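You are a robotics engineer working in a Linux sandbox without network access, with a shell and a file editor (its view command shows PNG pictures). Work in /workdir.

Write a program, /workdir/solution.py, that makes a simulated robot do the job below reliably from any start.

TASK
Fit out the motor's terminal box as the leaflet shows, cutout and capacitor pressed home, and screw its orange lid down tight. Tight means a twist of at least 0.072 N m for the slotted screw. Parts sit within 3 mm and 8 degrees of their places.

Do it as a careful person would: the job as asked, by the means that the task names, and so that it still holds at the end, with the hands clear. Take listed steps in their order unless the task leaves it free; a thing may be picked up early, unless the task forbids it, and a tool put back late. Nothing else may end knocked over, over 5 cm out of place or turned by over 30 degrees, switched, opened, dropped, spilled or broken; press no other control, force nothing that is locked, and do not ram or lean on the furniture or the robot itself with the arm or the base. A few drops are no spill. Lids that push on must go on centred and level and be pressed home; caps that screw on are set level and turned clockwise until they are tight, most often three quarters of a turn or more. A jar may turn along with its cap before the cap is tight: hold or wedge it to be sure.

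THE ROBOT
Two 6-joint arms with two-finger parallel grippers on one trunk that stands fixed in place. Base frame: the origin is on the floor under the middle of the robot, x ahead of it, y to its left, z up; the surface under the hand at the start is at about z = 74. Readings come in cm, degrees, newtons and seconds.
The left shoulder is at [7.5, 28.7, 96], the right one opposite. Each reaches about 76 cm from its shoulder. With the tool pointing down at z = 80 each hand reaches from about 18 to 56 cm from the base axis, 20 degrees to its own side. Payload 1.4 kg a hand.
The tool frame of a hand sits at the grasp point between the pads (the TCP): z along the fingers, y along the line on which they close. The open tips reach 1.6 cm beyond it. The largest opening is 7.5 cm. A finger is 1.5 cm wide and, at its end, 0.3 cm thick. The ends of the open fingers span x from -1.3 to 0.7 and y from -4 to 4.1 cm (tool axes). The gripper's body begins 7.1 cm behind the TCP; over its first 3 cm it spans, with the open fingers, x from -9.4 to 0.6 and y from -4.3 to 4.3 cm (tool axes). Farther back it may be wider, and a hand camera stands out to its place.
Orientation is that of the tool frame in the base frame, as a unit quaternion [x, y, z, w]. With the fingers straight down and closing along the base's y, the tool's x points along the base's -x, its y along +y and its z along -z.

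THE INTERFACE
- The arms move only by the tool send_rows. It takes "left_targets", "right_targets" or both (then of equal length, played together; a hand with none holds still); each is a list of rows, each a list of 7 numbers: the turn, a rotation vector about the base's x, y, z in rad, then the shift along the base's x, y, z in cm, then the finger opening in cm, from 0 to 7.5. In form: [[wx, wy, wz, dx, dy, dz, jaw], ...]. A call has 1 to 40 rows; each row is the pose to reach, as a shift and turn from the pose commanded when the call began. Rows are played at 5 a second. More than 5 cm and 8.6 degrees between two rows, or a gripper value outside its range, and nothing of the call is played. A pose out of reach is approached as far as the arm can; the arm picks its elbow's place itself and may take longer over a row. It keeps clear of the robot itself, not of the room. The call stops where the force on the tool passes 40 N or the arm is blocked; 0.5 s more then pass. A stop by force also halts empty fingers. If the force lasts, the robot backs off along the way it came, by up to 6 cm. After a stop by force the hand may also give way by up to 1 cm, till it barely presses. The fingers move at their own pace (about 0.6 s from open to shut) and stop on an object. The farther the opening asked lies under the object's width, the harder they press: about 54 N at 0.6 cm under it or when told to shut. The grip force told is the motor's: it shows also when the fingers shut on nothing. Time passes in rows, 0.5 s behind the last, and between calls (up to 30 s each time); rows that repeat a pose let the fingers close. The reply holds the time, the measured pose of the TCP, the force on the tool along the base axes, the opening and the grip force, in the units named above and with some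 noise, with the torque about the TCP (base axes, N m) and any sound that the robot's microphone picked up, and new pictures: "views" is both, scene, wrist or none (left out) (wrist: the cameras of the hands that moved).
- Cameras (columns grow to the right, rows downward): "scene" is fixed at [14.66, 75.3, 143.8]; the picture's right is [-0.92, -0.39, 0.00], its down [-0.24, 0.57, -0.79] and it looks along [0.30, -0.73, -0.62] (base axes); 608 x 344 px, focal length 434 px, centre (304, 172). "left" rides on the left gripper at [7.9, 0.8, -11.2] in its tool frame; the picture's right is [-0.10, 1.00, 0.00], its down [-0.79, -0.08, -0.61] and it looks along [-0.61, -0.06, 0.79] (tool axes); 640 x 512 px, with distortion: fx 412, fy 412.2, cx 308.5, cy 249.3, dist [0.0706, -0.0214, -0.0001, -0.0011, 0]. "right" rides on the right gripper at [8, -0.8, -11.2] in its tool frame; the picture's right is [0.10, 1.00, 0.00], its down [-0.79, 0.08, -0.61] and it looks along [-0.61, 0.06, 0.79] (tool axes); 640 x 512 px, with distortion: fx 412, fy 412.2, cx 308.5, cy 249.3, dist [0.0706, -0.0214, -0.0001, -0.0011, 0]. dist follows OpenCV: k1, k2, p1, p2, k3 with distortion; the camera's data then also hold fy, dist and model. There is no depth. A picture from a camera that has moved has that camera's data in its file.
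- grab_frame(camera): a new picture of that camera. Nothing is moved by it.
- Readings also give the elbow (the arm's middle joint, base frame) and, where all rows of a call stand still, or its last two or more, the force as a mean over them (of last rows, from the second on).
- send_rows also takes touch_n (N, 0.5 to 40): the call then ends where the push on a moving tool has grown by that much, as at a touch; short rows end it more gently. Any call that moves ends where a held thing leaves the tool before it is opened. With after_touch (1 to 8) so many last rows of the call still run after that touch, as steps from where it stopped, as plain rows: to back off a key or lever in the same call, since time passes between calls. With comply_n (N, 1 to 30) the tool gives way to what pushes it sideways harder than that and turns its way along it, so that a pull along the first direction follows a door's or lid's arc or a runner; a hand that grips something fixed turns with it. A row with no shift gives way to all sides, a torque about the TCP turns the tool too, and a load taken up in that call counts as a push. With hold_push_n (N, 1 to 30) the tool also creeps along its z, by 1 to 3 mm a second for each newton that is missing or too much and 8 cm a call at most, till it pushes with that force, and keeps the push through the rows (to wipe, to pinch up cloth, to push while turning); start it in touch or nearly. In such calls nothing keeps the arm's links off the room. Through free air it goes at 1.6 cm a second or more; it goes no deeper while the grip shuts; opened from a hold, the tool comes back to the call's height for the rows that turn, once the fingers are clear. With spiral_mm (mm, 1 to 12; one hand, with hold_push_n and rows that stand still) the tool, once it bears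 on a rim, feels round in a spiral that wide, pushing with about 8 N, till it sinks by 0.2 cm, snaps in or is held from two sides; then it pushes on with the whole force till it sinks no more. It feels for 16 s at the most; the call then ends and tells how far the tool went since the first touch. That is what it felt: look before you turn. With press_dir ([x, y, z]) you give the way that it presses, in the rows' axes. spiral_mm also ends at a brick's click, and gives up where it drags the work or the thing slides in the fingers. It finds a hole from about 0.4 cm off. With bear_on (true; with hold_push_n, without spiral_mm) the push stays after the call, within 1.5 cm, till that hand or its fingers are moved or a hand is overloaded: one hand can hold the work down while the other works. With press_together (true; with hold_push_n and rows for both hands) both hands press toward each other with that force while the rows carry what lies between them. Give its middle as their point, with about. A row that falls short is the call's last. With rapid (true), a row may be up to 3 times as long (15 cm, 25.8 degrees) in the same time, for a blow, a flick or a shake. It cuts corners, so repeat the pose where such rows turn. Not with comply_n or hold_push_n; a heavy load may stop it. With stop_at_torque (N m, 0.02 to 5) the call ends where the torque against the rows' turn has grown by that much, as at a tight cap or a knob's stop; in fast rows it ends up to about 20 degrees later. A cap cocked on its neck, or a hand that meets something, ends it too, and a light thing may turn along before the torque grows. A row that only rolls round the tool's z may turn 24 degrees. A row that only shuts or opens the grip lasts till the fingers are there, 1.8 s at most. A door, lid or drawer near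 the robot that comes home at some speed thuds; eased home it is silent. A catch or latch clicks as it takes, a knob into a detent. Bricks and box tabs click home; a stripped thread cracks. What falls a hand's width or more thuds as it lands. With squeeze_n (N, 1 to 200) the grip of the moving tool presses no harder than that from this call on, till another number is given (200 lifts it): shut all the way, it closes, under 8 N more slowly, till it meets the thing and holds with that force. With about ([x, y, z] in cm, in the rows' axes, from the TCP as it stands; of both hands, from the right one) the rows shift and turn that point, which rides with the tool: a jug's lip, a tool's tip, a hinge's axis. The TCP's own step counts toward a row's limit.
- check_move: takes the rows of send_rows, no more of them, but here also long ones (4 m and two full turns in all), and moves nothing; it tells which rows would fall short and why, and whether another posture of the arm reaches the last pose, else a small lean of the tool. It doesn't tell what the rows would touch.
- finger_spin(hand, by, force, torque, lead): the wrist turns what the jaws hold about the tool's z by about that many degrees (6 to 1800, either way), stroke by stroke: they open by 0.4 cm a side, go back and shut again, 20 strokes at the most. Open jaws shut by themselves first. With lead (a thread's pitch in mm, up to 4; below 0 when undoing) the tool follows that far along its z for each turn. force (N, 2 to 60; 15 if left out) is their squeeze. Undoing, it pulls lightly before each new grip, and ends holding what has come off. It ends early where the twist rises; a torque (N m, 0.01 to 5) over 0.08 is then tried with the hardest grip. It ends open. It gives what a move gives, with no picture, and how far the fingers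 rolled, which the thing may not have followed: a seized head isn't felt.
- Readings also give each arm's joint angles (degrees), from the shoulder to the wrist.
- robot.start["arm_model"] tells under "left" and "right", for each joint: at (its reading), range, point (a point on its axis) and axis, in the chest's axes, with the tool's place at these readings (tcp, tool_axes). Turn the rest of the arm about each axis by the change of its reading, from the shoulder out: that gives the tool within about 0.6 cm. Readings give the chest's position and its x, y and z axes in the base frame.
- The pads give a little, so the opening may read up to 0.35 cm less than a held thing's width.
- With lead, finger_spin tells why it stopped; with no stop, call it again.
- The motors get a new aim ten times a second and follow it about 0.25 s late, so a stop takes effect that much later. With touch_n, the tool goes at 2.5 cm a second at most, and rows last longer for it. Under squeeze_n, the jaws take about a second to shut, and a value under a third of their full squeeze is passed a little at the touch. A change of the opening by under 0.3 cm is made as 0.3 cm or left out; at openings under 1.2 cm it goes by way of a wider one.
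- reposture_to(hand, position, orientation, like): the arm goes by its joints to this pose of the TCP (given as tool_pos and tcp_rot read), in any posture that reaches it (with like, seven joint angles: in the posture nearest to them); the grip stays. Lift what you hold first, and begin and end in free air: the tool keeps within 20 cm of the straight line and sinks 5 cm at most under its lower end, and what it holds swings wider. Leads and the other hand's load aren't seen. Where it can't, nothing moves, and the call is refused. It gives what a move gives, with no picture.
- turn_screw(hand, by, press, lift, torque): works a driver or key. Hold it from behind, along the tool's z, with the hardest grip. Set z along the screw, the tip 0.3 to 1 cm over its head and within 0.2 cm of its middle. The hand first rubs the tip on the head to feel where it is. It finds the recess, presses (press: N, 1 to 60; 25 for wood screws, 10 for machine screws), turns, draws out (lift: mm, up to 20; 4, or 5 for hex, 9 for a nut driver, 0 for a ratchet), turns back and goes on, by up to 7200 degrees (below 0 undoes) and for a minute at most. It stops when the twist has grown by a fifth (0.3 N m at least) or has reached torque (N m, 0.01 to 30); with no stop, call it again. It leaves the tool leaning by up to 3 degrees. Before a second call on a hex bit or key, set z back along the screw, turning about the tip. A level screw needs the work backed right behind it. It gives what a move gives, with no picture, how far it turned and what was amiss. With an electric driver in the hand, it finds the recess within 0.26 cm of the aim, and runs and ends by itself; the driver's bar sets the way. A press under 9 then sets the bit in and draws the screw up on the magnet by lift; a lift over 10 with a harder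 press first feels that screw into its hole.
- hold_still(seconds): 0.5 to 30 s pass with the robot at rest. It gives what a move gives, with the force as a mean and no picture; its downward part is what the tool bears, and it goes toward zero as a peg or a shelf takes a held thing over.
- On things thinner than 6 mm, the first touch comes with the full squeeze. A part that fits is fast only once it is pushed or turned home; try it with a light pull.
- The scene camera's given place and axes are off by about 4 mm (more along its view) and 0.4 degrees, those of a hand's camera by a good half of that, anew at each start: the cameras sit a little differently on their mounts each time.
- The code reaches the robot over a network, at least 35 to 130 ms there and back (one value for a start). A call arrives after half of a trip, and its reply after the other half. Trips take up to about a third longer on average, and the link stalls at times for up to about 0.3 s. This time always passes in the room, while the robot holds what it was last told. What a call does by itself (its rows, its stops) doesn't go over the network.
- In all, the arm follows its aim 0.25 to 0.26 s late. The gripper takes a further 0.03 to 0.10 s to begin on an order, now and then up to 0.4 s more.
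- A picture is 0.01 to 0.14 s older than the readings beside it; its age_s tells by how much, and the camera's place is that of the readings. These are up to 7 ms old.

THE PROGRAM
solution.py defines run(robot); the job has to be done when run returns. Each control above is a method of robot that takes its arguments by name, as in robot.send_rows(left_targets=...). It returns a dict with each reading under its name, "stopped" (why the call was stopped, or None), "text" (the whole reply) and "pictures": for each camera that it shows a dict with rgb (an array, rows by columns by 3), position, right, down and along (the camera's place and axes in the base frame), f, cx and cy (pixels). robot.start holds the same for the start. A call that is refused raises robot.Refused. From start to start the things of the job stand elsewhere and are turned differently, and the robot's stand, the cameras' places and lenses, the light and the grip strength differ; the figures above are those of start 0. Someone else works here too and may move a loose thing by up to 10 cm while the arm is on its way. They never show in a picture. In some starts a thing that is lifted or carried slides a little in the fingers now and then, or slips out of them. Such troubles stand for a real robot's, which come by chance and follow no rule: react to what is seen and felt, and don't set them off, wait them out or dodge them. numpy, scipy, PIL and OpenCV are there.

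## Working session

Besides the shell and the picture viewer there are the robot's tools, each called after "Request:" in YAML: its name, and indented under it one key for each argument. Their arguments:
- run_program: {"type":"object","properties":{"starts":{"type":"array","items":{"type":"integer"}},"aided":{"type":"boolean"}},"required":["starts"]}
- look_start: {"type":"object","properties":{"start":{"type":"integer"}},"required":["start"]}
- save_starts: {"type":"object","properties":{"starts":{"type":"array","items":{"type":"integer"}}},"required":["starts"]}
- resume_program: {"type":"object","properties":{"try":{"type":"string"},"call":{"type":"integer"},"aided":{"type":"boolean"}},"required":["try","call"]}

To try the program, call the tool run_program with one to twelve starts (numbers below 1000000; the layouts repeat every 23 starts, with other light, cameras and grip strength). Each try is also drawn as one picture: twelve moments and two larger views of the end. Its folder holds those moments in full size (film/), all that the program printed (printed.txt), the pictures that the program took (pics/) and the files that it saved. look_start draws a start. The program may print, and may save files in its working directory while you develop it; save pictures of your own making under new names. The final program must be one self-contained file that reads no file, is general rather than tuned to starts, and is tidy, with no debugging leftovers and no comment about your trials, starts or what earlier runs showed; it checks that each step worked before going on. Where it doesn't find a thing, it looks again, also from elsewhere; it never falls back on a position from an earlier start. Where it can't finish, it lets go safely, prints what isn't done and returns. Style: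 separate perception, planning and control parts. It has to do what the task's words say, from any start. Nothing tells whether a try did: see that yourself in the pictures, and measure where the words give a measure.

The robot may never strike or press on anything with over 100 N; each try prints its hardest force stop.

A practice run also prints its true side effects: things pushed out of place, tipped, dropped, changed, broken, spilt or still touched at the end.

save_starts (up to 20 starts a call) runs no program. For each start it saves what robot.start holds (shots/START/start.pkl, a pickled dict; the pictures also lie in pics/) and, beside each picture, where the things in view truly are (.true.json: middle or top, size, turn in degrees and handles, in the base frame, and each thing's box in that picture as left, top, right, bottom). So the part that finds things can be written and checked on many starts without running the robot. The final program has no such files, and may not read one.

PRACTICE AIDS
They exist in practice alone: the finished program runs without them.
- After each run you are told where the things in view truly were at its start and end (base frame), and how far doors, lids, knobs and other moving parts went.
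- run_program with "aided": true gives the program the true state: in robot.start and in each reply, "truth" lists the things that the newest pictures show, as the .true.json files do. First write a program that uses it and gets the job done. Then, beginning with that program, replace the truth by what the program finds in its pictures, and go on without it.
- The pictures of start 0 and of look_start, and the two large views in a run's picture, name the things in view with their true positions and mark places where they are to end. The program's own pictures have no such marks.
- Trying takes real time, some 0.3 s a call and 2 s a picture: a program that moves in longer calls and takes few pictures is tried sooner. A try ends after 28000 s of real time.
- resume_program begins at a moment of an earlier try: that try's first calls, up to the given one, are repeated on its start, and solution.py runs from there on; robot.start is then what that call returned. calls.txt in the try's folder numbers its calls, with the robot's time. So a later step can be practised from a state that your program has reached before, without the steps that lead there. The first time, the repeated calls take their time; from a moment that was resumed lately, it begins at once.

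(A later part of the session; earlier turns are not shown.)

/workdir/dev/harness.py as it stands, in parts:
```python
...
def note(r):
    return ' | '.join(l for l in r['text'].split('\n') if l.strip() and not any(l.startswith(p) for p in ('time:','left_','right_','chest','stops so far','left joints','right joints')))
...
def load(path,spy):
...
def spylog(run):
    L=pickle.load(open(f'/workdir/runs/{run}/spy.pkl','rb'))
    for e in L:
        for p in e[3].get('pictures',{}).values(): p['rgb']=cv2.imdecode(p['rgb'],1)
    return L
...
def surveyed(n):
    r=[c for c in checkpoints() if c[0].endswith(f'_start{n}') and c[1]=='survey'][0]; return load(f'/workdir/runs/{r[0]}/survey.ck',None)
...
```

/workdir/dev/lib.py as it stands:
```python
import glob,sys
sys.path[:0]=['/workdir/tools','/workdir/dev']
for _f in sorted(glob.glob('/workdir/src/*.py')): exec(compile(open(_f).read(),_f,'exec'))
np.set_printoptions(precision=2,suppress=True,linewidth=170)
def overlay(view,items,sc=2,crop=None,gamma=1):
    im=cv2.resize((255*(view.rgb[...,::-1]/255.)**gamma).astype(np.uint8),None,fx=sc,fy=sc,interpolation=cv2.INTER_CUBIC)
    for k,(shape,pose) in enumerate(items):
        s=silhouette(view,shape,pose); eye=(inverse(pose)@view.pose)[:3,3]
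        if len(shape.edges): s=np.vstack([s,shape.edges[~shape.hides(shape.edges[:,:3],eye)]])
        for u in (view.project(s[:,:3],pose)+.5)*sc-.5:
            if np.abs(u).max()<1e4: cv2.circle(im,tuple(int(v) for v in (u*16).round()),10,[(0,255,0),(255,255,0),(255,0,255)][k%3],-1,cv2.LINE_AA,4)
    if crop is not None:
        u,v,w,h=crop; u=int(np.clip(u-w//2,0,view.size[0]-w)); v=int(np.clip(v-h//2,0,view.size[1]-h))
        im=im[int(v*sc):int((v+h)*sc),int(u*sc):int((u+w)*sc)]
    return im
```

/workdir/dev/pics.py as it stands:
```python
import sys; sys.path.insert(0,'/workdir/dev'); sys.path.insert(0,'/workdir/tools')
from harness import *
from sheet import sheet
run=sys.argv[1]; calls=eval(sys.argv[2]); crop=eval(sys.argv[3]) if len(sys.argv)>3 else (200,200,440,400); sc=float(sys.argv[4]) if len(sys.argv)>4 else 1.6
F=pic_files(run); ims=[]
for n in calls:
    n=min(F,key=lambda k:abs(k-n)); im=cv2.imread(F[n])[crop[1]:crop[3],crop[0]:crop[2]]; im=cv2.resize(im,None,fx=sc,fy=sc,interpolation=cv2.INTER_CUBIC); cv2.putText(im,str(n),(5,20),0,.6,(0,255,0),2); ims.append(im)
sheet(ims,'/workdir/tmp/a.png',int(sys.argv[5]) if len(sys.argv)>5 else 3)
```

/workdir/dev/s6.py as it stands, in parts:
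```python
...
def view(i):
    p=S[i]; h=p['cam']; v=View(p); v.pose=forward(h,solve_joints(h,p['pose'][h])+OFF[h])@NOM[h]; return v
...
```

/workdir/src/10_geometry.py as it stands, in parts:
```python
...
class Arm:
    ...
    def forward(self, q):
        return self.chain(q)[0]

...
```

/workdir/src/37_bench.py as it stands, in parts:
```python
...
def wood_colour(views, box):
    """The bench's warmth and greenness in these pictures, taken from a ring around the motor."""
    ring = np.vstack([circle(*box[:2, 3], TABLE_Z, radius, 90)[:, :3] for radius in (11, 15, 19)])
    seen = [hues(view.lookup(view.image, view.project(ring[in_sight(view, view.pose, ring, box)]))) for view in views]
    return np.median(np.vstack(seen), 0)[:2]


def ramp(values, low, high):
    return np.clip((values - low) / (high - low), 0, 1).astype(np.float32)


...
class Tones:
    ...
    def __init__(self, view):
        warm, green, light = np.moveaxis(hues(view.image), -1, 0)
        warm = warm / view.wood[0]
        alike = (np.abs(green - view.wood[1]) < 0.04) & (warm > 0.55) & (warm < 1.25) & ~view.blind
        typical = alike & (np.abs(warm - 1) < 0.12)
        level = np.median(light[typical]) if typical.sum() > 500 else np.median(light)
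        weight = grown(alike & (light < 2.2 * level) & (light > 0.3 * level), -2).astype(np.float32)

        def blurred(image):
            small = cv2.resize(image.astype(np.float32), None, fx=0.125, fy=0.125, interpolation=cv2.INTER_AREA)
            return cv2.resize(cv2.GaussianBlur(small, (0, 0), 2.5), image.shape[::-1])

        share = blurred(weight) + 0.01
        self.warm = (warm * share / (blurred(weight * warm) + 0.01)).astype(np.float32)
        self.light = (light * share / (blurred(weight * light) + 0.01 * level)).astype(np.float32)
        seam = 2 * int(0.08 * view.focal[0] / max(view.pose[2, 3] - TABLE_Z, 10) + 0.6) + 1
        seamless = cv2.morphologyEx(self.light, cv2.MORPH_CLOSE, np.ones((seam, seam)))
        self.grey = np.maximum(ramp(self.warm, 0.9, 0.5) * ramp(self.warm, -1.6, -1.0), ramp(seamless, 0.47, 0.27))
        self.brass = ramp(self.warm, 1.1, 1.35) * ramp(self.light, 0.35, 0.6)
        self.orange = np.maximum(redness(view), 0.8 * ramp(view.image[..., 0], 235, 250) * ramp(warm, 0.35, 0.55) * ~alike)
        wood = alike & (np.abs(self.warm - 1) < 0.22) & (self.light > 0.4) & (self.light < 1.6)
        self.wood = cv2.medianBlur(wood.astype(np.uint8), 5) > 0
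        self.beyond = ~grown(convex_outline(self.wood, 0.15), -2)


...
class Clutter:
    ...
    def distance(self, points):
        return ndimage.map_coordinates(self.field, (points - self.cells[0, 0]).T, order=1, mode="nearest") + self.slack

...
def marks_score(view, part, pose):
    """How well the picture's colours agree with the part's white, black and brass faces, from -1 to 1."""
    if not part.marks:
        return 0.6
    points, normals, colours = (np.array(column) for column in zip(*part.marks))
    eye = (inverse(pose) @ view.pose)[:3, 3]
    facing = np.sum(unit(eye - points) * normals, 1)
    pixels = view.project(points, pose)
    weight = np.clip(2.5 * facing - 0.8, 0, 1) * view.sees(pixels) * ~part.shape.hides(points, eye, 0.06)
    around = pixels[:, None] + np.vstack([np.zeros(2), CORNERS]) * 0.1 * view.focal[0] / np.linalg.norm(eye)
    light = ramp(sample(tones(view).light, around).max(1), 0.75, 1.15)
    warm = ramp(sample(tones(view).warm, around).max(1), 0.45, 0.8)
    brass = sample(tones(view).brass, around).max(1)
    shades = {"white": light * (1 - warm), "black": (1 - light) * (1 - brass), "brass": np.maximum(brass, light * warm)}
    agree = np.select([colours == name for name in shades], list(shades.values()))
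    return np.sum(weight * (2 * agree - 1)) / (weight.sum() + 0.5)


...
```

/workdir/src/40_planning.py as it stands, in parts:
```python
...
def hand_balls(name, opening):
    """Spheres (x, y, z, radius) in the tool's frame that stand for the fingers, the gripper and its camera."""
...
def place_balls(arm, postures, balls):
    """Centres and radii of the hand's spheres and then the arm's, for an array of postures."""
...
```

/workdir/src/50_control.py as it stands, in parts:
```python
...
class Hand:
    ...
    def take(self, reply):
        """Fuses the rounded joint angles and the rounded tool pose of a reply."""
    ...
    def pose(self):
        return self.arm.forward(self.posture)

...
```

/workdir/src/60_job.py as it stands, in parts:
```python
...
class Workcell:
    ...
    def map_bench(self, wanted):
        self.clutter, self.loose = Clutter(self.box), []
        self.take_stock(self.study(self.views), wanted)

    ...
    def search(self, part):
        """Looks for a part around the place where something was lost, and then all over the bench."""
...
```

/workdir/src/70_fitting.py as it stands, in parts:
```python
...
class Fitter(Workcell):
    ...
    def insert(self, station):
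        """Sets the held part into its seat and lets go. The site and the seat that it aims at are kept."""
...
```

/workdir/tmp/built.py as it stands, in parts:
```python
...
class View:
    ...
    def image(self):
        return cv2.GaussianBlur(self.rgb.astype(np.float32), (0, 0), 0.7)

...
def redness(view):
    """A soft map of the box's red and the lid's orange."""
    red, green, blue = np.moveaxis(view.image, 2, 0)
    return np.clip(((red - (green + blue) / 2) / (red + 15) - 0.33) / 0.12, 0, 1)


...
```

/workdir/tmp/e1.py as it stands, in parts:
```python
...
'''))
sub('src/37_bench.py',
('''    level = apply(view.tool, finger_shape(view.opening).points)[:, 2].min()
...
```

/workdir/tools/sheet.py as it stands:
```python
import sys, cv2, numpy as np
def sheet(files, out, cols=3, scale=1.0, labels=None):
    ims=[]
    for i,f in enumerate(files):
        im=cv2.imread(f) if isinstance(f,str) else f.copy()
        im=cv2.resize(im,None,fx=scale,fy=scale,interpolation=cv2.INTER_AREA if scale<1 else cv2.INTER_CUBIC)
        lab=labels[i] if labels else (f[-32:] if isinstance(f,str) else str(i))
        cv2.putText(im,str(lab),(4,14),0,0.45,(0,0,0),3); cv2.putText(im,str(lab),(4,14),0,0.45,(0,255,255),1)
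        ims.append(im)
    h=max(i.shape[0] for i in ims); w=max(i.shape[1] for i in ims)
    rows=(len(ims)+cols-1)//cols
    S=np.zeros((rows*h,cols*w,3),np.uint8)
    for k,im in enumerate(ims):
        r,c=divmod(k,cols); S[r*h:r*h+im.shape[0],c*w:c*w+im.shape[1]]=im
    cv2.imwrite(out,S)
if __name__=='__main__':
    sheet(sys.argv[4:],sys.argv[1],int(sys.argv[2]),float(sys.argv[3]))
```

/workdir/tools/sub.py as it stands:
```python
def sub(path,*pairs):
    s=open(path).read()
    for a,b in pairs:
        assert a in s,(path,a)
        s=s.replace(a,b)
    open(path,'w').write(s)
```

View /workdir/tmp/a.png

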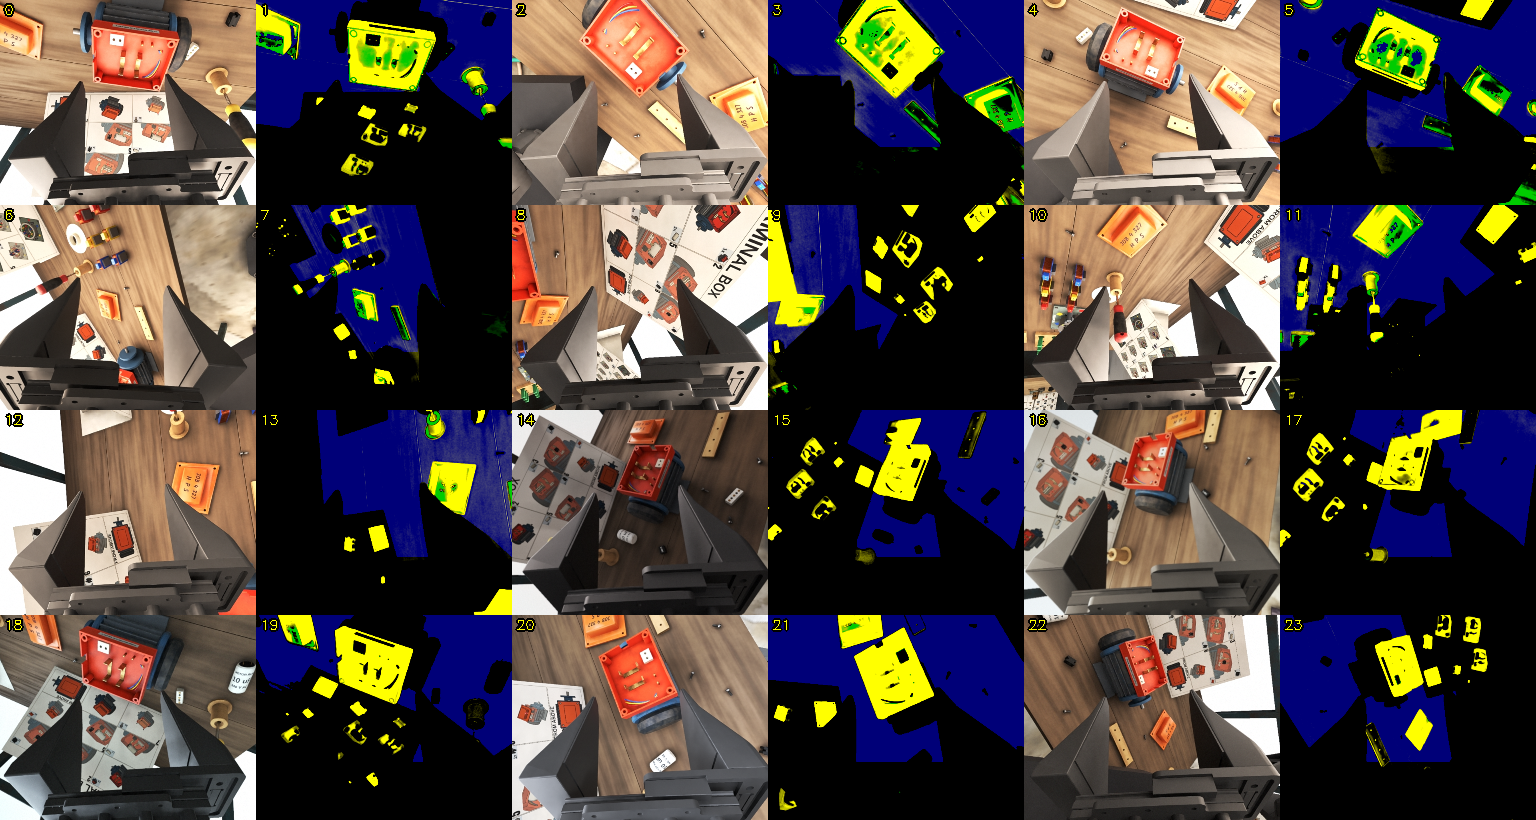

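```bash
cd /workdir; python - <<'E'
import sys; sys.path.insert(0,'tools')
from sub import sub
sub('src/37_bench.py',
('''        self.orange = np.maximum(redness(view), 0.8 * ramp(view.image[..., 0], 235, 250) * ramp(warm, 0.35, 0.55) * ~alike)
''','''        glare = ramp(view.image[..., 0], 235, 250) * ramp(warm, 0.35, 0.55) * (~alike | (self.light > 1.15))
        self.orange = np.maximum(redness(view), 0.8 * glare)
'''),
('''    if not part.marks:
        return 0.6''','''    if not part.marks:
        return 1.0 if part is LID else 0.6'''))
E
cat > dev/t22.py <<'E'
from harness import *
for s in eval(sys.argv[1]):
    c=surveyed(s); old=list(c.loose); oldbare=c.clutter.bare.sum()
    for hand in c.hands.values(): hand.wood = wood_colour([view for view in c.views if view.hand == hand.name], c.box)
    for v in c.views: v.wood=c.hands[v.hand].wood
    c.map_bench(list(PARTS)+[SCREW]*3)
    same=lambda a,b: a.part is b.part and np.linalg.norm((a.pose-b.pose)[:2,3])<1.5
    f=lambda t:(t.part.name,np.round(t.pose[:2,3]).tolist(),round(float(t.score),2))
    print(s,len(old),len(c.loose),'gone',[f(t) for t in old if not any(same(t,u) for u in c.loose)],'new',[f(t) for t in c.loose if not any(same(t,u) for u in old)],'bare',oldbare,c.clutter.bare.sum(),'lid',[round(float(t.score),2) for t in c.loose if t.part is LID],flush=True)
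E
cd dev; (python t22.py "[94,98,99,97,96,95,93,92,114,111,103,101,67,45,12,1,51,36,16,56,32,62,22,7]" > ../tmp/reg.txt 2>&1 &) ; cd ..; W=170 tools/lg.sh 074_start103 280 345; cat tools/lg.sh
```

```text
[281 t=545] PLAN none screw [ 54.08 -33.17]
[283 t=578] PLAN none screw [ 54.08 -33.17]
[288 t=624] PLAN screw [ 54.08 -33.17] rest 0 score 0.77 right stop [ 29.89 -56.88] lean 25 cost 6.1 ASKEW tilt -2 yaw -29 o 3.4 true ([53.5, -32.8, 74.3], 80, 127.0)
 again [-0.38 0.25 -0.01 0.09]
 tips [0.22 0.32 1.64]
 tips [-0.23 0.46 1.41]
 tips [-0.1 0.8 1.46]
picked screw right w1.8 lean 25/25 cost 6.1 [0.18 0.71 1.34] [-0.06 0.55 1.22] 1.68
 grip change [0. 0. 0.] [0. 0. 0.] goal
[305 t=693] TROUBLE the screw is not in the fingers as it should be
[305 t=693] TROUBLE the screw has slipped out of the fingers
Trying again: the screw has slipped out of the fingers.
[310 t=707] TROUBLE the screw is not in the fingers as it should be
[310 t=707] TROUBLE the screw has slipped out of the fingers
Trying again: the screw has slipped out of the fingers.
[314 t=712] TROUBLE the screw is not in the fingers as it should be
[314 t=712] TROUBLE the screw has slipped out of the fingers
Trying again: the screw has slipped out of the fingers.
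[318 t=718] TROUBLE the screw is not in the fingers as it should be
[318 t=718] TROUBLE the screw has slipped out of the fingers
Trying again: the screw has slipped out of the fingers.
[322 t=723] TROUBLE the screw is not in the fingers as it should be
[322 t=723] TROUBLE the screw has slipped out of the fingers
Trying again: the screw has slipped out of the fingers.
[326 t=728] TROUBLE the screw is not in the fingers as it should be
[326 t=728] TROUBLE the screw has slipped out of the fingers
Trying again: the screw has slipped out of the fingers.
[330 t=734] TROUBLE the screw is not in the fingers as it should be
[330 t=734] TROUBLE the screw has slipped out of the fingers
Trying again: the screw has slipped out of the fingers.
[334 t=739] TROUBLE the screw is not in the fingers as it should be
[334 t=739] TROUBLE the screw has slipped out of the fingers
Trying again: the screw has slipped out of the fingers.
[338 t=745] TROUBLE the screw is not in the fingers as it should be
[338 t=745] TROUBLE the screw has slipped out of the fingers
Trying again: the screw has slipped out of the fingers.
[342 t=750] TROUBLE the screw is not in the fingers as it should be
[342 t=750] TROUBLE the screw has slipped out of the fingers
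#!/bin/bash
# usage: lg.sh run from to
awk -v a=$2 -v b=$3 '{ if (match($0,/^ *\[?[0-9]+ (t=|hold|aim)/)) { s=substr($0,RSTART,RLENGTH); gsub(/[^0-9]/,"",s); n=s+0 } if (n>=a && n<=b) print }' /workdir/runs/$1/log.txt | sed 's/  */ /g' | cut -c1-${W:-170}
```

```bash
cd /workdir; python - <<'E'
import sys; sys.path.insert(0,'dev')
from harness import *
L=spylog('074_start103')
for e in L:
    if 292<=e[0]<=312: print(e[0],e[1],e[3]['right_tool_pos'],e[3]['right_opening'],e[3].get('right_gripper_force'),note(e[3])[:80])
E
W=170 tools/lg.sh 074_start103 345 2000 | grep -v "^ *\[\?[0-9]* \(hold\|aim\)" | grep -v "tips\|Trying" | head -70; cd dev; python pics.py 074_start103 "[298,305,310]" "(160,100,480,340)" 1.5 3
```

```text
292 send_rows [53.36, -33.36, 75.22] 3.44 0.1 
[346 t=756] TROUBLE the screw is not in the fingers as it should be
[346 t=756] TROUBLE the screw has slipped out of the fingers
[350 t=761] TROUBLE the screw is not in the fingers as it should be
[350 t=761] TROUBLE the screw has slipped out of the fingers
[354 t=766] TROUBLE the screw is not in the fingers as it should be
[354 t=766] TROUBLE the screw has slipped out of the fingers
While withdrawing: the screw has slipped out of the fingers.
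CHECKPOINT s6 call 357 t=776.8
[357 t=777] ===== set screw 2
 [358 t=782.4] heard: thud
[360 t=786] PLAN screw [ 34.15 -10.97] rest 0 score 0.75 right final lean -34 cost 9.4 true ([34.7, -10.8, 74.3], 80, 75.0)
 again [ 0.25 -0.34 -0.12 -0.09]
picked screw right w0.88 lean -34/45 cost 9.4 [ 0.03 -0. 1.37] [0.07 0. 1.32] 0.76
 grip change [-0. 0. -0.] [ 0.04 0. -0.05] goal
[391 t=849] seated [-0.28 -0.14 0.08 0.01 -0. -0.02] [(4.3, -5.5, 0.4, 0, 49.0)]
CHECKPOINT s7 call 391 t=848.6
[391 t=849] ===== set screw 3
[394 t=855] PLAN screw [ 48.58 -41.45] rest 0 score 0.72 right stop [ 36.89 -10.88] lean 5 cost 15.3 true ([48.3, -41.5, 74.4], 79, -111.0)
 again [-0.5 0.05 -0.01 0.13]
picked screw right w0.88 lean 5/5 cost 15.3 [-0.01 -0. 1.26] [0.04 0.02 1.21] 0.78
 grip change [-0. 0. -0.] [ 0.05 0.02 -0.05] goal
[411 t=900] put down [ 36.8 -10.66]
[414 t=905] PLAN screw [ 36.69 -10.59] rest 0 score 1.00 right final lean -39 cost 9.3 true ([37.4, -10.4, 74.3], 80, 85.0)
 again [-0.28 -0.36 0.19 0.13]
picked screw right w0.88 lean -39/40 cost 9.3 [ 0.04 -0. 1.38] [ 0.06 -0. 1.33] 0.76
 grip change [-0. -0. -0.] [ 0.02 -0. -0.05] goal
[449 t=974] seated [-1.16 -0.74 -0.08 0.02 0.02 -0.21] [(-4.3, -5.5, 0.4, 0, 66.0)]
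CHECKPOINT s8 call 449 t=974.0
[449 t=974] ===== set screw 4
[452 t=981] PLAN screw [ 17.41 -36.58] rest 0 score 0.60 right stop [41.89 -6.88] lean 24 cost 6.9 ASKEW tilt 23 yaw -3 o 2.5 true ([17.1, -36.5, 74.3], 80, 92.0)
 [453 t=1005.6] right hand out of reach, approached as far as the arm can: row 11 (row 11: the arm would meet the robot's body; short by 0.9 cm and 0.0 degrees)
[454 t=1006] TROUBLE a pose was out of the right arm's reach
[459 t=1014] PLAN screw [ 17.37 -36.67] rest 0 score 0.60 right stop [41.89 -6.88] lean 28 cost 7.5 ASKEW tilt 27 yaw -7 o 2.5 true ([17.1, -36.5, 74.3], 80, 92.0)
 [460 t=1038.2] right hand out of reach, approached as far as the arm can: row 11 (row 11: the arm would meet the robot's body; short by 0.5 cm and 0.0 degrees)
[461 t=1039] TROUBLE a pose was out of the right arm's reach
[466 t=1047] PLAN screw [ 17.36 -36.62] rest 0 score 0.60 right stop [41.89 -6.88] lean 24 cost 7.4 ASKEW tilt 23 yaw -5 o 2.5 true ([17.1, -36.5, 74.3], 80, 92.0)
 [467 t=1070.6] right hand out of reach, approached as far as the arm can: row 14 (row 14: the arm would meet the robot's body; short by 0.8 cm and 0.0 degrees)
[468 t=1072] TROUBLE a pose was out of the right arm's reach
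[473 t=1079] PLAN screw [ 17.39 -36.6 ] rest 0 score 0.60 right stop [41.89 -6.88] lean 26 cost 7.2 ASKEW tilt 25 yaw -6 o 2.5 true ([17.1, -36.5, 74.3], 80, 92.0)
 [474 t=1103.2] right hand out of reach, approached as far as the arm can: row 11 (row 11: the arm would meet the robot's body; short by 0.5 cm and 0.0 degrees)
[475 t=1104] TROUBLE a pose was out of the right arm's reach
[480 t=1113] PLAN screw [ 17.4 -36.68] rest 0 score 0.60 right stop [41.89 -6.88] lean 21 cost 7.0 ASKEW tilt 19 yaw 8 o 2.5 true ([17.1, -36.5, 74.3], 80, 92.0)
 [481 t=1137.5] right hand out of reach, approached as far as the arm can: row 20 (row 20: the arm would meet the robot's body; short by 0.3 cm and 5.0 degrees)
[482 t=1138] TROUBLE a pose was out of the right arm's reach
[487 t=1146] PLAN screw [ 17.38 -36.68] rest 0 score 0.60 right stop [41.89 -6.88] lean 23 cost 7.1 ASKEW tilt 21 yaw -1 o 2.5 true ([17.1, -36.5, 74.3], 80, 92.0)
 [488 t=1167.6] right hand out of reach, approached as far as the arm can: row 11 (row 11: the arm would meet the robot's body; short by 1.2 cm and 0.0 degrees)
[489 t=1168] TROUBLE a pose was out of the right arm's reach
[494 t=1175] PLAN screw [ 17.37 -36.51] rest 0 score 0.60 right stop [41.89 -6.88] lean 24 cost 7.2 ASKEW tilt 23 yaw -4 o 2.5 true ([17.1, -36.5, 74.3], 80, 92.0)
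 [495 t=1198.3] right hand out of reach, approached as far as the arm can: row 10 (row 10: the arm would meet the robot's body; short by 0.6 cm and 0.0 degrees)
[496 t=1199] TROUBLE a pose was out of the right arm's reach
[501 t=1207] PLAN screw [ 17.31 -36.75] rest 0 score 0.60 right stop [41.89 -6.88] lean 26 cost 7.9 ASKEW tilt 25 yaw -4 o 2.5 true ([17.1, -36.5, 74.3], 80, 92.0)
 [502 t=1230.8] right hand out of reach, approached as far as the arm can: row 19 (row 19: the arm would meet the robot's body; short by 0.4 cm and 0.0 degrees)
[503 t=1232] TROUBLE a pose was out of the right arm's reach
[508 t=1239] PLAN screw [ 17.36 -36.47] rest 0 score 0.60 right stop [41.89 -6.88] lean 25 cost 7.3 ASKEW tilt 23 yaw -4 o 2.5 true ([17.1, -36.5, 74.3], 80, 92.0)
 [509 t=1258.6] right hand out of reach, approached as far as the arm can: row 9 (row 9: the arm would meet the robot's body; short by 0.6 cm and 0.0 degrees)
[510 t=1259] TROUBLE a pose was out of the right arm's reach
[515 t=1267] PLAN screw [ 17.38 -36.72] rest 0 score 0.60 right stop [41.89 -6.88] lean 27 cost 7.3 ASKEW tilt 26 yaw -6 o 2.5 true ([17.1, -36.5, 74.3], 80, 92.0)
 [516 t=1292.0] right hand out of reach, approached as far as the arm can: row 14 (row 14: the arm would meet the robot's body; short by 0.5 cm and 0.0 degrees)
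[517 t=1293] TROUBLE a pose was out of the right arm's reach
CHECKPOINT s9 call 521 t=1300.7
[521 t=1301] ===== tighten the screw in hole 1
[521 t=1301] STROKES ('right', 180, -45)
[563 t=1428] head 0.3098246045729667 [(-4.3, -5.5, 0.2, 0, 68.0), (4.3, -5.5, 0.4, 0, 49.0)]
CHECKPOINT s10 call 563 t=1427.5
[563 t=1428] ===== tighten the screw in hole 4
[563 t=1428] TROUBLE there is no screw in this hole
CHECKPOINT s11 call 566 t=1433.3
[566 t=1433] ===== tighten the screw in hole 2
[566 t=1433] TROUBLE there is no screw in this hole
CHECKPOINT s12 call 566 t=1433.3Traceback (most recent call last):
  File "<stdin>", line 5, in <module>
KeyError: 'right_tool_pos'
```

View /workdir/tmp/a.png

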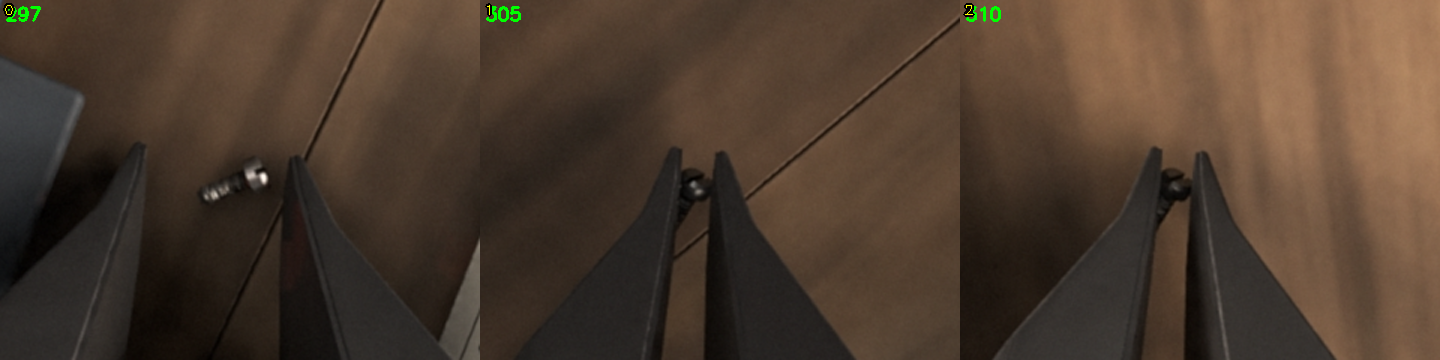

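```bash
cd /workdir; sed -n 1,250p src/40_planning.py; cat tmp/reg.txt
```

```text
# ======================================================================================
# Planning: what is in the way, free paths, viewpoints, grasps and regrasps.
# ======================================================================================

FAR, BENCH_SPARE, BENCH_RISE, RAKE_RISE = 4.0, 1.2, 2.5, 1.2
STROKE_OPENING, STROKE_LIFT = 1.8, 1.5
JOINT_REACH = np.array([40.0, 40.0, 35.0, 22.0, 16.0, 10.0])


class Obstacle:
    """A cuboid whose edges along its z may be rounded, as far as to a cylinder."""

    def __init__(self, pose, half, rounding=0.0):
        self.pose, self.half, self.rounding = pose, np.array(half, float), rounding
        self.extent = np.abs(pose[:3, :3]) @ self.half

    def distance(self, points):
        out = np.abs((points - self.pose[:3, 3]) @ self.pose[:3, :3]) - self.half
        section = out[:, :2] + self.rounding
        side = np.linalg.norm(np.maximum(section, 0), axis=1) + np.minimum(section.max(1), 0) - self.rounding
        return np.hypot(np.maximum(side, 0), np.maximum(out[:, 2], 0)) + np.minimum(np.maximum(side, out[:, 2]), 0)


def bounds(pose, points):
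    low, high = np.min(points, 0), np.max(points, 0)
    return Obstacle(pose @ frame(pos=(low + high) / 2), (high - low) / 2)


def part_obstacles(part, pose):
    if part is CAPACITOR:
        return [Obstacle(pose @ frame(rx(90), (0, -0.2, 0)), (1.5, 1.5, 3.1), 1.5)]
    return [bounds(pose, solid) for solid in part.shape.solids] if part is LID else [bounds(pose, part.shape.points)]


def motor_obstacles(box, slack):
    def barrel(y0, y1, radius):
        return Obstacle(box @ frame(rx(90), (0, (y0 + y1) / 2, -8.3)), (radius, radius, (y1 - y0) / 2), radius)

    things = [barrel(-7, 7, 5.7 - slack), barrel(7, 10, 5.0 - slack), barrel(-9.6, -7, 3.6), barrel(-11.8, -9, 0.8)]
    things += [bounds(box, MOTOR_FOOT)] + [bounds(box, s) for s in BOX.solids]
    things += [Obstacle(box @ shift(x, y, -1.2), (0.6, 0.6, 1.2), 0.6) for x, y, _ in HOLES]
    things += [bounds(box, cuboid(-0.9, 0.9, -1.1, 1.1, -0.6, 0) + SOCKET)]
    for side in (-1, 1):
        things += [bounds(box, cuboid(x - 0.25, x + 0.25, side, side * 1.8, 0, 2.1) + CLIPS) for x in (-1.65, 1.65)]
    return things


DECK = bounds(np.eye(4), np.vstack([PLATFORM.points - 0.3, PLATFORM.points + 0.3]))
STAND = [DECK, Obstacle(shift(-3, 0, 130), (4, 4, 42), 4), Obstacle(shift(5, 0, 60), (9, 9, 27), 9)]
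ARM_RADII = np.array([3.9, 3.3, 4.5, 4, 4, 4.5, 5, 5, 4, 4, 4])


def ball_grid(xs, ys, z, radius):
    return [(x, y, z, radius) for x in xs for y in ys]


def hand_balls(name, opening):
    """Spheres (x, y, z, radius) in the tool's frame that stand for the fingers, the gripper and its camera."""
    sections, balls = np.vstack([FINGER, FINGER_ROOT[1:]])[::-1], []
    for z in (1.37, 1.0, 0.55, 0.0, -0.7, -1.5, -2.4, -3.5, -4.8, -6.2):
        back, front, thick = (np.interp(z, sections[:, 0], sections[:, k]) for k in (1, 2, 3))
        count = int(np.ceil((front - back - thick) / max(0.45, 0.9 * thick))) + 1
        xs = np.linspace(back + thick / 2, front - thick / 2, count)
        balls += ball_grid(xs, np.array([-1, 1]) * (opening + thick) / 2, z, thick / 2 * (1 if z > -1 else 1.25))
    balls += ball_grid(np.linspace(-8.3, -0.5, 4), np.linspace(-3.3, 3.3, 4), -8.5, 1.9)
    camera = CAMERA_MOUNT[name][:3, 3] - CAMERA_MOUNT[name][:3, 2]
    balls += [(*camera, 2.4), (-4.4, 0, -12.5, 3.7), (-4.4, 0, -16.6, 4.0)]
    return np.array(balls + ball_grid((0.8, 2.8, 4.8), (camera[1] / 2,), -12.0, 1.1))


def carried_balls(part, grip):
    axes = [np.linspace(a, b, int((b - a) / 1.6) + 2) for a, b in zip(part.low, part.high)]
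    points = np.stack(np.meshgrid(*axes), -1).reshape(-1, 3)
    return np.c_[apply(grip, points), np.full(len(points), 0.1)]


def place_balls(arm, postures, balls):
    """Centres and radii of the hand's spheres and then the arm's, for an array of postures."""
    tool, axes, joints = arm.chain(postures)
    shoulder, elbow, pitch, wrist = (joints[:, k] for k in (1, 2, 3, 4))
    links = [wrist + 6.0 * axes[:, 4], wrist + 3.5 * axes[:, 4]]
    links += [pitch + t * (elbow - pitch) for t in (0, 0.2, 0.4, 0.6, 0.8, 1)]
    links += [shoulder + t * (elbow - shoulder) for t in (0.7, 0.45, 0.2)]
    return np.concatenate([apply(tool, balls[:, :3]), np.stack(links, 1)], 1), np.r_[balls[:, 3], ARM_RADII]


def arm_obstacles(arm, posture, opening):
    """An arm at rest, for the other one to keep away from."""
    tool, _, joints = arm.chain(posture)
    things = [bounds(tool, cuboid(-9.4, 1, -3 - opening / 2, 3 + opening / 2, -20, TIP_Z))]
    things += [bounds(tool, cuboid(0, 11, -3, 3, -14.5, -9.5))]
    for a, b in zip(joints[1:4], joints[2:5]):
        turn = Rotation.align_vectors([b - a], [Z])[0].as_matrix()
        things.append(Obstacle(frame(turn, (a + b) / 2), (5.5, 5.5, np.linalg.norm(b - a) / 2 + 5), 5.5))
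    return things


class Space:
    """The room in which one arm may move."""

    def __init__(self, arm, obstacles, floor=TABLE_Z):
        self.arm, self.name, self.obstacles, self.floor = arm, arm.name, STAND + list(obstacles), floor

    def distance(self, points, reach):
        """How far points are from the nearest obstacle, where that is less than reach."""
        gap = np.full(len(points), float(reach))
        low, high = points.min(0) - reach, points.max(0) + reach
        for thing in self.obstacles:
            centre = thing.pose[:3, 3]
            if np.all(centre + thing.extent > low) and np.all(centre - thing.extent < high):
                near = np.flatnonzero(np.abs(points[:, 2] - centre[2]) < thing.extent[2] + reach)
                near = near[np.all(np.abs(points[near, :2] - centre[:2]) < thing.extent[:2] + reach, 1)]
                gap[near] = np.minimum(gap[near], thing.distance(points[near]))
        return gap

    def gaps(self, postures, balls):
        """The clearance of each of the hand's spheres, then of the arm's, for each posture."""
        centres, radii = place_balls(self.arm, postures, balls)
        gap = self.distance(centres.reshape(-1, 3), FAR + 5).reshape(centres.shape[:2])
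        gap = np.minimum(gap, centres[..., 2] - self.floor)
        hand = slice(0, len(balls))
        for own in (centres[:, -1:], centres[:, -2:-1], centres[:, -3:-2], self.arm.base - 2 * Z):
            gap[:, hand] = np.minimum(gap[:, hand], np.linalg.norm(centres[:, hand] - own, axis=2) - 5.5)
        return np.minimum(gap - radii, FAR)[:, :-1]

    def clearance(self, postures, balls):
        return self.gaps(np.atleast_2d(postures), balls).min(1)

    def strain(self, postures):
        """A cost that grows towards the joints' limits and a straight elbow; infinite beyond them."""
        room = self.arm.room(postures)
        bend = np.degrees(postures[..., 2] - JOINT_LOW[2])
        cost = (np.maximum(11 - room, 0) / 6) ** 2 + (np.maximum(26 - bend, 0) / 15) ** 2
        return np.where(room > 3, cost, np.inf)

    def work_cost(self, tools, opening, touch=0.1, penalty=np.inf):
        """The cost of working at these tool poses. Only the fingertips may come as close as touch; whatever comes
        too close adds the penalty."""
        postures = self.arm.solve(tools)
        cost = self.strain(postures)
        open_ = np.flatnonzero(np.isfinite(cost))
        if len(open_):
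            balls = hand_balls(self.name, opening)
            need = np.r_[np.interp(balls[:, 2], (-7, -2, 0.5), (0.6, 0.3, touch)), np.ones(len(ARM_RADII) - 1)]
            spare = (self.gaps(postures[open_], balls) - need) / (need + 0.3 - touch)
            least = spare.min(1)
            cost[open_] += 1.5 * np.maximum(1 - least, 0) ** 2 + np.where(least > 0, 0, penalty)
        return cost

    def in_view(self, tools, point):
        """Whether the hand's camera has a free line of sight to a point from these tool poses."""
        cameras = (tools @ CAMERA_MOUNT[self.name])[:, None, :3, 3]
        way = cameras + np.linspace(0.2, 0.9, 8)[:, None] * (point - cameras)
        return self.distance(way.reshape(-1, 3), 1).reshape(len(tools), -1).min(1) > 0.3


def resampled(path, step):
    """Postures at even steps along a path, with its two ends."""
    way = np.r_[0, np.cumsum(np.linalg.norm(np.diff(path, axis=0) * JOINT_REACH, axis=1))]
    at = np.linspace(0, way[-1], int(way[-1] / step) + 2)
    return np.stack([np.interp(at, way, angles) for angles in np.transpose(path)], 1)


def between(a, b):
    return resampled([a, b], 1.5)[1:]


class Route:
    """The search for postures from start to goal that keep a margin, except near these two."""

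    def __init__(self, space, start, goal, balls, margin, rng):
        self.space, self.balls, self.margin, self.rng = space, balls, margin, rng
        self.ends = np.array([start, goal])
        self.at_ends = space.clearance(self.ends, balls) - 0.15

    def free_count(self, steps):
        """How many of these postures are free before the first that is not."""
        away = np.linalg.norm((steps[:, None] - self.ends) * JOINT_REACH, axis=2)
        need = np.minimum(self.margin, (self.at_ends + 0.06 * self.margin * away).min(1))
        for begin in range(0, len(steps), 12):
            blocked = self.space.clearance(steps[begin : begin + 12], self.balls) < need[begin : begin + 12]
            if blocked.any():
                return begin + blocked.argmax()
        return len(steps)

    def grow(self, tree, target):
        """Extends a tree of paths towards a posture; returns the share of the way that it got."""
        path = min(tree, key=lambda p: np.linalg.norm((p[-1] - target) * JOINT_REACH))
        steps = between(path[-1], target)
        count = self.free_count(steps)
        if count:
            tree.append(np.vstack([path, steps if count == len(steps) else steps[: count * 2 // 3 + 1]]))
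        return count / len(steps)

    def straightened(self, path):
        """A path with as few detours of any joint as random short cuts leave."""
        for _ in range(80):
            i, j = np.sort(np.clip(self.rng.integers(-5, len(path) + 5, 2), 0, len(path) - 1))
            joints = self.rng.random(6) < self.rng.choice([0.3, 0.7, 1.0])
            if j - i > 2 and joints.any():
                cut = resampled(np.where(joints, np.linspace(path[i], path[j], j - i + 1), path[i : j + 1]), 1.5)
                if self.free_count(cut) == len(cut):
                    path = np.vstack([path[:i], cut, path[j + 1 :]])
        return path

    def find(self, rounds):
        trees = [[end[None]] for end in self.ends]
        if self.grow(trees[0], self.ends[1]) == 1:
            return self.ends
        low, high = self.space.arm.limits()
        low, high = np.minimum(low + 0.07, self.ends.min(0)), np.maximum(high - 0.07, self.ends.max(0))
        for k in range(rounds):
            own, other, spread = trees[k % 2], trees[1 - k % 2], self.rng.choice([0.15, 0.4, 0.9])
            target = np.clip(self.ends[k % 2] + self.rng.normal(0, spread, 6) - (0, spread, 0, 0, 0, 0), low, high)
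            if self.grow(own, target) > 0 and self.grow(other, own[-1][-1]) == 1:
                return resampled(self.straightened(np.vstack([trees[0][-1], trees[1][-1][-2::-1]])), 2.8)
        return None


def way_out(space, posture, balls, later):
    """Postures on a straight way up or back from one that is close to things, to where the later spheres have room."""
    tool, best = space.arm.forward(posture), (space.clearance(posture, later)[0] + 0.1, posture[None])
    for way in (Z, unit(Z - tool[:3, 2]), -tool[:3, 2]) * bool(best[0] < 2.3):
        line = np.vstack([posture, space.arm.solve(frame(pos=np.outer(np.arange(1, 6), way)) @ tool)])
        smooth = (np.abs(np.diff(line, axis=0)).max(1) < 0.25) & (space.arm.room(line[1:]) > 2)
        for last in 1 + np.flatnonzero(np.cumprod(smooth & (np.diff(space.clearance(line, balls)) > -0.1))):
            best = max(best, (min(space.clearance(line[last], later)[0], 2.5) - 0.03 * last, line[: last + 1]), key=first)
    return best[1]


def plan_path(space, start, goal, balls, rng):
    """Postures that lead to a goal, closely spaced near things so that the arm goes slowly there; or None."""
    for margin, rounds in ((3.0, 120), (1.8, 250), (0.9, 400)):
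        path = Route(space, start, goal, balls, margin, rng).find(rounds)
        if path is not None:
            legs = [resampled(path[k : k + 2], 1.2)[1:] for k in range(len(path) - 1)]
            return np.vstack([leg[np.r_[space.clearance(leg, balls)[:-1] < 1.8, True]] for leg in legs])
    return None


Grasps = collections.namedtuple("Grasps", "tool width cost")


@functools.lru_cache(maxsize=None)
def all_grasps(part):
    """All ways to hold a part: the tool's pose in the part's frame, the width and a cost for each."""
    tools, widths, costs = [], [], []
    for rank, (axis, width, centres) in enumerate(part.holds):
```

```bash
cd /workdir; cat > dev/t20.py <<'E'
from harness import *
import re
c=load('/workdir/runs/074_start103/s8.ck',None)
for run in sorted(glob.glob('/workdir/runs/0[67]*/log.txt')):
    if 'meet the robot' not in open(run).read(): continue
    run=run.split('/')[-2]
    try: L=spylog(run)
    except Exception as e: print(run,'no spy'); continue
    for e in L:
        if 'meet the robot' in e[3]['text']:
            nm='right' if 'right hand out' in e[3]['text'] else 'left'
            h=c.hands[nm]; h.take(e[3]); q=h.read; balls=hand_balls(nm,max(h.opening,0))
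            cen,rad=place_balls(h.told,q[None],balls); cen=cen[0]
            dk=DECK.distance(cen)-rad; bs=np.linalg.norm(cen-(h.told.base-2*Z),axis=1)-5.5-rad
            n=len(balls); up=np.linalg.norm(cen[:n,None]-cen[None,-3:],axis=2).min(1)-5.5-rad[:n]
            print(run,e[0],nm,np.degrees(q).round(),h.told.forward(q)[:3,3].round(1),'deck',dk[:-1].min().round(1),dk[:-1].argmin()-n,'base',bs[:-3].min().round(1),bs[:-3].argmin()-n,'upper',up.min().round(1),up.argmin()-n,re.search(r'short by [^)]*',e[3]['text']).group())
print(h.told.base,PLATFORM.points.min(0),PLATFORM.points.max(0))
E
cd dev; python t20.py; cat ../tmp/reg.txt; ls ../runs/074_start103/film | head -20
```

```text
064_start34 239 right [ 13.  22. 137.  47.  -1.  -7.] [ 17.6 -27.1  80.1] deck -0.4 -105 base 1.6 -6 upper 0.4 -6 short by 0.4 cm and 0.0 degrees
064_start34 245 right [ 13.  22. 136.  48.  -1.  -7.] [ 17.8 -27.   80.4] deck -0.2 -105 base 1.8 -6 upper 0.3 -6 short by 0.8 cm and 0.0 degrees
064_start34 277 right [ 13.  22. 136.  48.  -1.  -6.] [ 17.7 -27.1  80.3] deck -0.3 -105 base 1.7 -6 upper 0.3 -6 short by 0.9 cm and 0.0 degrees
064_start34 291 right [ 12.  22. 137.  46.  -1.  -5.] [ 17.5 -27.4  79.8] deck -0.3 -97 base 1.3 -6 upper 0.4 -6 short by 0.7 cm and 0.0 degrees
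066_start48 433 left [-13.  29. 136.  43.  15. -22.] [19.2 33.  78.7] deck 0.9 -88 base 5.5 -6 upper 4.2 -6 short by 0.6 cm and 3.0 degrees
066_start48 439 left [-10.  27. 138.  41.  13. -22.] [19.1 33.2 78.3] deck 1.0 -76 base 4.9 -6 upper 4.2 -6 short by 0.2 cm and 5.0 degrees
066_start48 445 left [-10.  25. 138.  42.  13. -25.] [19.3 33.3 78.9] deck 1.0 -98 base 5.5 -6 upper 4.4 -6 short by 0.4 cm and 4.0 degrees
066_start48 451 left [-10.  26. 138.  42.  13. -25.] [19.3 33.4 78.6] deck 1.0 -88 base 5.6 -6 upper 4.7 -6 short by 0.6 cm and 1.0 degrees
067_start48 350 left [-18.  33. 141.  36.  18. -29.] [18.1 33.7 76.9] deck -0.2 -46 base 5.8 -6 upper 5.5 -6 short by 0.4 cm and 0.0 degrees
067_start48 352 left [-18.  33. 141.  36.  18. -29.] [18.1 33.7 76.9] deck -0.1 -46 base 5.8 -6 upper 5.5 -6 short by 0.8 cm and 0.0 degrees
074_start103 453 right [-19.  17. 131.  58.   2.  56.] [ 19.6 -37.9  83. ] deck 1.3 -105 base 9.6 -7 upper 8.8 -7 short by 0.9 cm and 0.0 degrees
074_start103 460 right [-22.  21. 128.  60.   4.  58.] [ 19.6 -38.3  82.6] deck 1.3 -105 base 10.4 -7 upper 9.3 -7 short by 0.5 cm and 0.0 degrees
074_start103 467 right [-20.  17. 131.  57.   2.  56.] [ 19.6 -38.2  83. ] deck 1.3 -105 base 9.7 -7 upper 8.9 -7 short by 0.8 cm and 0.0 degrees
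074_start103 474 right [-22.  19. 129.  59.   3.  57.] [ 19.5 -38.3  82.7] deck 1.2 -105 base 10.1 -7 upper 9.1 -7 short by 0.5 cm and 0.0 degrees
074_start103 481 right [-14.  14. 132.  57.  -2.  54.] [ 19.8 -37.6  83.7] deck 1.4 -105 base 9.0 -7 upper 8.4 -7 short by 0.3 cm and 5.0 degrees
074_start103 488 right [-17.  15. 132.  57.   1.  57.] [ 19.7 -37.9  83.2] deck 1.4 -105 base 9.4 -7 upper 8.7 -7 short by 1.2 cm and 0.0 degrees
074_start103 495 right [-19.  17. 131.  57.   2.  56.] [ 19.7 -38.   82.9] deck 1.4 -105 base 9.7 -7 upper 8.9 -7 short by 0.6 cm and 0.0 degrees
074_start103 502 right [-21.  19. 129.  59.   2.  58.] [ 19.6 -38.4  82.7] deck 1.2 -105 base 10.1 -7 upper 9.2 -7 short by 0.4 cm and 0.0 degrees
074_start103 509 right [-19.  17. 130.  57.   2.  57.] [ 19.7 -38.1  82.8] deck 1.3 -105 base 9.8 -7 upper 9.0 -7 short by 0.6 cm and 0.0 degrees
074_start103 516 right [-22.  20. 128.  59.   3.  58.] [ 19.6 -38.4  82.7] deck 1.3 -105 base 10.3 -7 upper 9.2 -7 short by 0.5 cm and 0.0 degrees
[  6. -30.  96.] [ -8. -42.  79.] [16.3 42.  86.8]
94 8 9 gone [] new [('lid', [53.0, 33.0], 0.82)] bare 4327 4671 lid [0.82]
00_0s.png
01_34s.png
02_90s.png
03_137s.png
04_214s.png
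05_334s.png
06_474s.png
07_774s.png
08_921s.png
09_1103s.png
10_1366s.png
11_1538s.png
```

```bash
cd /workdir; cat > dev/t20.py <<'E'
from harness import *
import re
c=load('/workdir/runs/074_start103/s8.ck',None)
for run,calls in (('064_start34',(239,245)),('066_start48',(433,439,451)),('067_start48',(350,352)),('074_start103',(453,460,481,488))):
    L=spylog(run)
    for i,e in enumerate(L):
        if e[0] in calls:
            nm='right' if 'right hand out' in e[3]['text'] else 'left'
            h=c.hands[nm]; h.take(e[3]); q=h.read; balls=hand_balls(nm,max(h.opening,0))
            cen,rad=place_balls(h.told,q[None],balls); cen=cen[0]
            dk=DECK.distance(cen)-rad; k=np.argsort(dk[:-1])[:3]
            print(run,e[0],h.opening,len(e[2][nm+'_targets']),re.search(r'row.*',e[3]['text']).group()[:150]); 
            for j in k: print('    ',round(dk[j],2),balls[j].round(1) if j<len(balls) else j-len(balls),cen[j].round(1))
E
cd dev; python t20.py; cat ../tmp/reg.txt; ps aux | grep t22 | head -3; grep -n "PLATFORM" ../src/2*.py; grep -n -i -A3 "^FINGER" ../src/*.py
```

```text
064_start34 239 3.25 4 row 3 (row 3: the arm would meet the robot's body; short by 0.4 cm and 0.0 degrees)
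     -0.36 [0.4 1.8 1.4 0.1] [ 16.4 -25.5  79. ]
     -0.21 [0.4 1.8 1.  0.2] [ 16.6 -25.4  79.3]
     -0.07 [0.1 1.8 1.4 0.1] [ 16.7 -25.5  78.9]
064_start34 245 3.34 4 row 4 (row 4: the arm would meet the robot's body; short by 0.8 cm and 0.0 degrees)
     -0.18 [0.4 1.8 1.4 0.1] [ 16.6 -25.4  79.3]
     -0.04 [0.4 1.8 1.  0.2] [ 16.7 -25.3  79.6]
     0.1 [0.1 1.8 1.4 0.1] [ 16.8 -25.3  79.1]
066_start48 433 3.0 13 row 8 (row 8: the arm would meet the robot's body; short by 0.6 cm and 3.0 degrees)
     0.91 [ 0.4 -1.7  0.6  0.2] [17.7 32.1 78.4]
     0.97 [ 0.4 -1.7  1.   0.2] [17.5 32.3 78. ]
     1.02 [ 0.3 -1.8  0.   0.3] [17.9 31.9 78.8]
066_start48 439 2.94 15 row 9 (row 9: the arm would meet the robot's body; short by 0.2 cm and 5.0 degrees)
     1.0 [ 0.3 -1.7  0.   0.3] [17.8 32.  78.4]
     1.06 [ 0.4 -1.7  0.6  0.2] [17.6 32.2 77.9]
     1.17 [ 0.3 -1.8 -0.7  0.3] [18.1 31.7 79. ]
066_start48 451 3.06 13 row 9 (row 9: the arm would meet the robot's body; short by 0.6 cm and 1.0 degrees)
     1.0 [ 0.4 -1.7  0.6  0.2] [17.7 32.4 78.3]
     1.08 [ 0.3 -1.8  0.   0.3] [17.9 32.2 78.7]
     1.09 [ 0.4 -1.7  1.   0.2] [17.6 32.6 77.9]
067_start48 350 3.36 16 row 8 (row 8: the arm would meet the robot's body; short by 0.4 cm and 0.0 degrees)
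     -0.15 [-0.  -2.3 -2.4  0.8] [17.2 31.2 78.9]
     -0.11 [-0.2 -2.5 -3.5  1. ] [17.5 30.4 79.7]
     -0.07 [-0.5 -2.8 -4.8  1.4] [17.9 29.5 80.6]
067_start48 352 3.36 4 row 1 (row 1: the arm would meet the robot's body; short by 0.8 cm and 0.0 degrees)
     -0.15 [-0.  -2.3 -2.4  0.8] [17.2 31.2 78.9]
     -0.11 [-0.2 -2.5 -3.5  1. ] [17.5 30.4 79.7]
     -0.06 [-0.5 -2.8 -4.8  1.4] [17.9 29.5 80.6]
074_start103 453 2.52 17 row 11 (row 11: the arm would meet the robot's body; short by 0.9 cm and 0.0 degrees)
     1.31 [0.4 1.4 1.4 0.1] [ 18.  -36.9  82.4]
     1.42 [0.4 1.4 1.  0.2] [ 18.2 -36.9  82.7]
     1.54 [0.1 1.4 1.4 0.1] [ 18.3 -36.7  82.3]
074_start103 460 2.44 17 row 11 (row 11: the arm would meet the robot's body; short by 0.5 cm and 0.0 degrees)
     1.28 [0.4 1.4 1.4 0.1] [ 18.  -37.2  82.1]
     1.4 [0.4 1.4 1.  0.2] [ 18.2 -37.3  82.4]
     1.52 [0.1 1.4 1.4 0.1] [ 18.3 -37.   82. ]
074_start103 481 2.52 20 row 20 (row 20: the arm would meet the robot's body; short by 0.3 cm and 5.0 degrees)
     1.37 [0.4 1.4 1.4 0.1] [ 18.1 -36.8  83. ]
     1.48 [0.4 1.4 1.  0.2] [ 18.2 -36.7  83.3]
     1.59 [0.1 1.4 1.4 0.1] [ 18.3 -36.5  82.9]
074_start103 488 2.52 17 row 11 (row 11: the arm would meet the robot's body; short by 1.2 cm and 0.0 degrees)
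     1.37 [0.4 1.4 1.4 0.1] [ 18.1 -36.9  82.5]
     1.48 [0.4 1.4 1.  0.2] [ 18.2 -37.   82.8]
     1.6 [0.1 1.4 1.4 0.1] [ 18.3 -36.7  82.4]
94 8 9 gone [] new [('lid', [53.0, 33.0], 0.82)] bare 4327 4671 lid [0.82]
98 9 9 gone [] new [] bare 4654 4636 lid [1.03]
agent    18626  0.0  0.0   4320  2640 ?        S    23:40   0:00 grep t22
../src/20_shapes.py:121:PLATFORM = Shape([cuboid(-8, 16.3, -42, 42, 79.0, 86.8)])
../src/20_shapes.py:124:FINGER = np.array([(1.5, -0.52, 0.57, 0.25), (0.1, -1.85, 0.6, 0.49), (-1.3, -3.06, 0.6, 0.75), (-5.0, -5.7, 0.6, 2.3)])
../src/20_shapes.py:125:FINGER_ROOT = np.array([FINGER[-1], (-7.1, -9.2, 0.7, 2.7)])
../src/20_shapes.py-126-TIP_Z, FULL_OPENING = FINGER[0, 0], 7.5
../src/20_shapes.py-127-HEEL = 0.45  # how far a fingertip's solid back corner stands out from the one that is seen
../src/20_shapes.py-128-CAMERA_MOUNT = {
```

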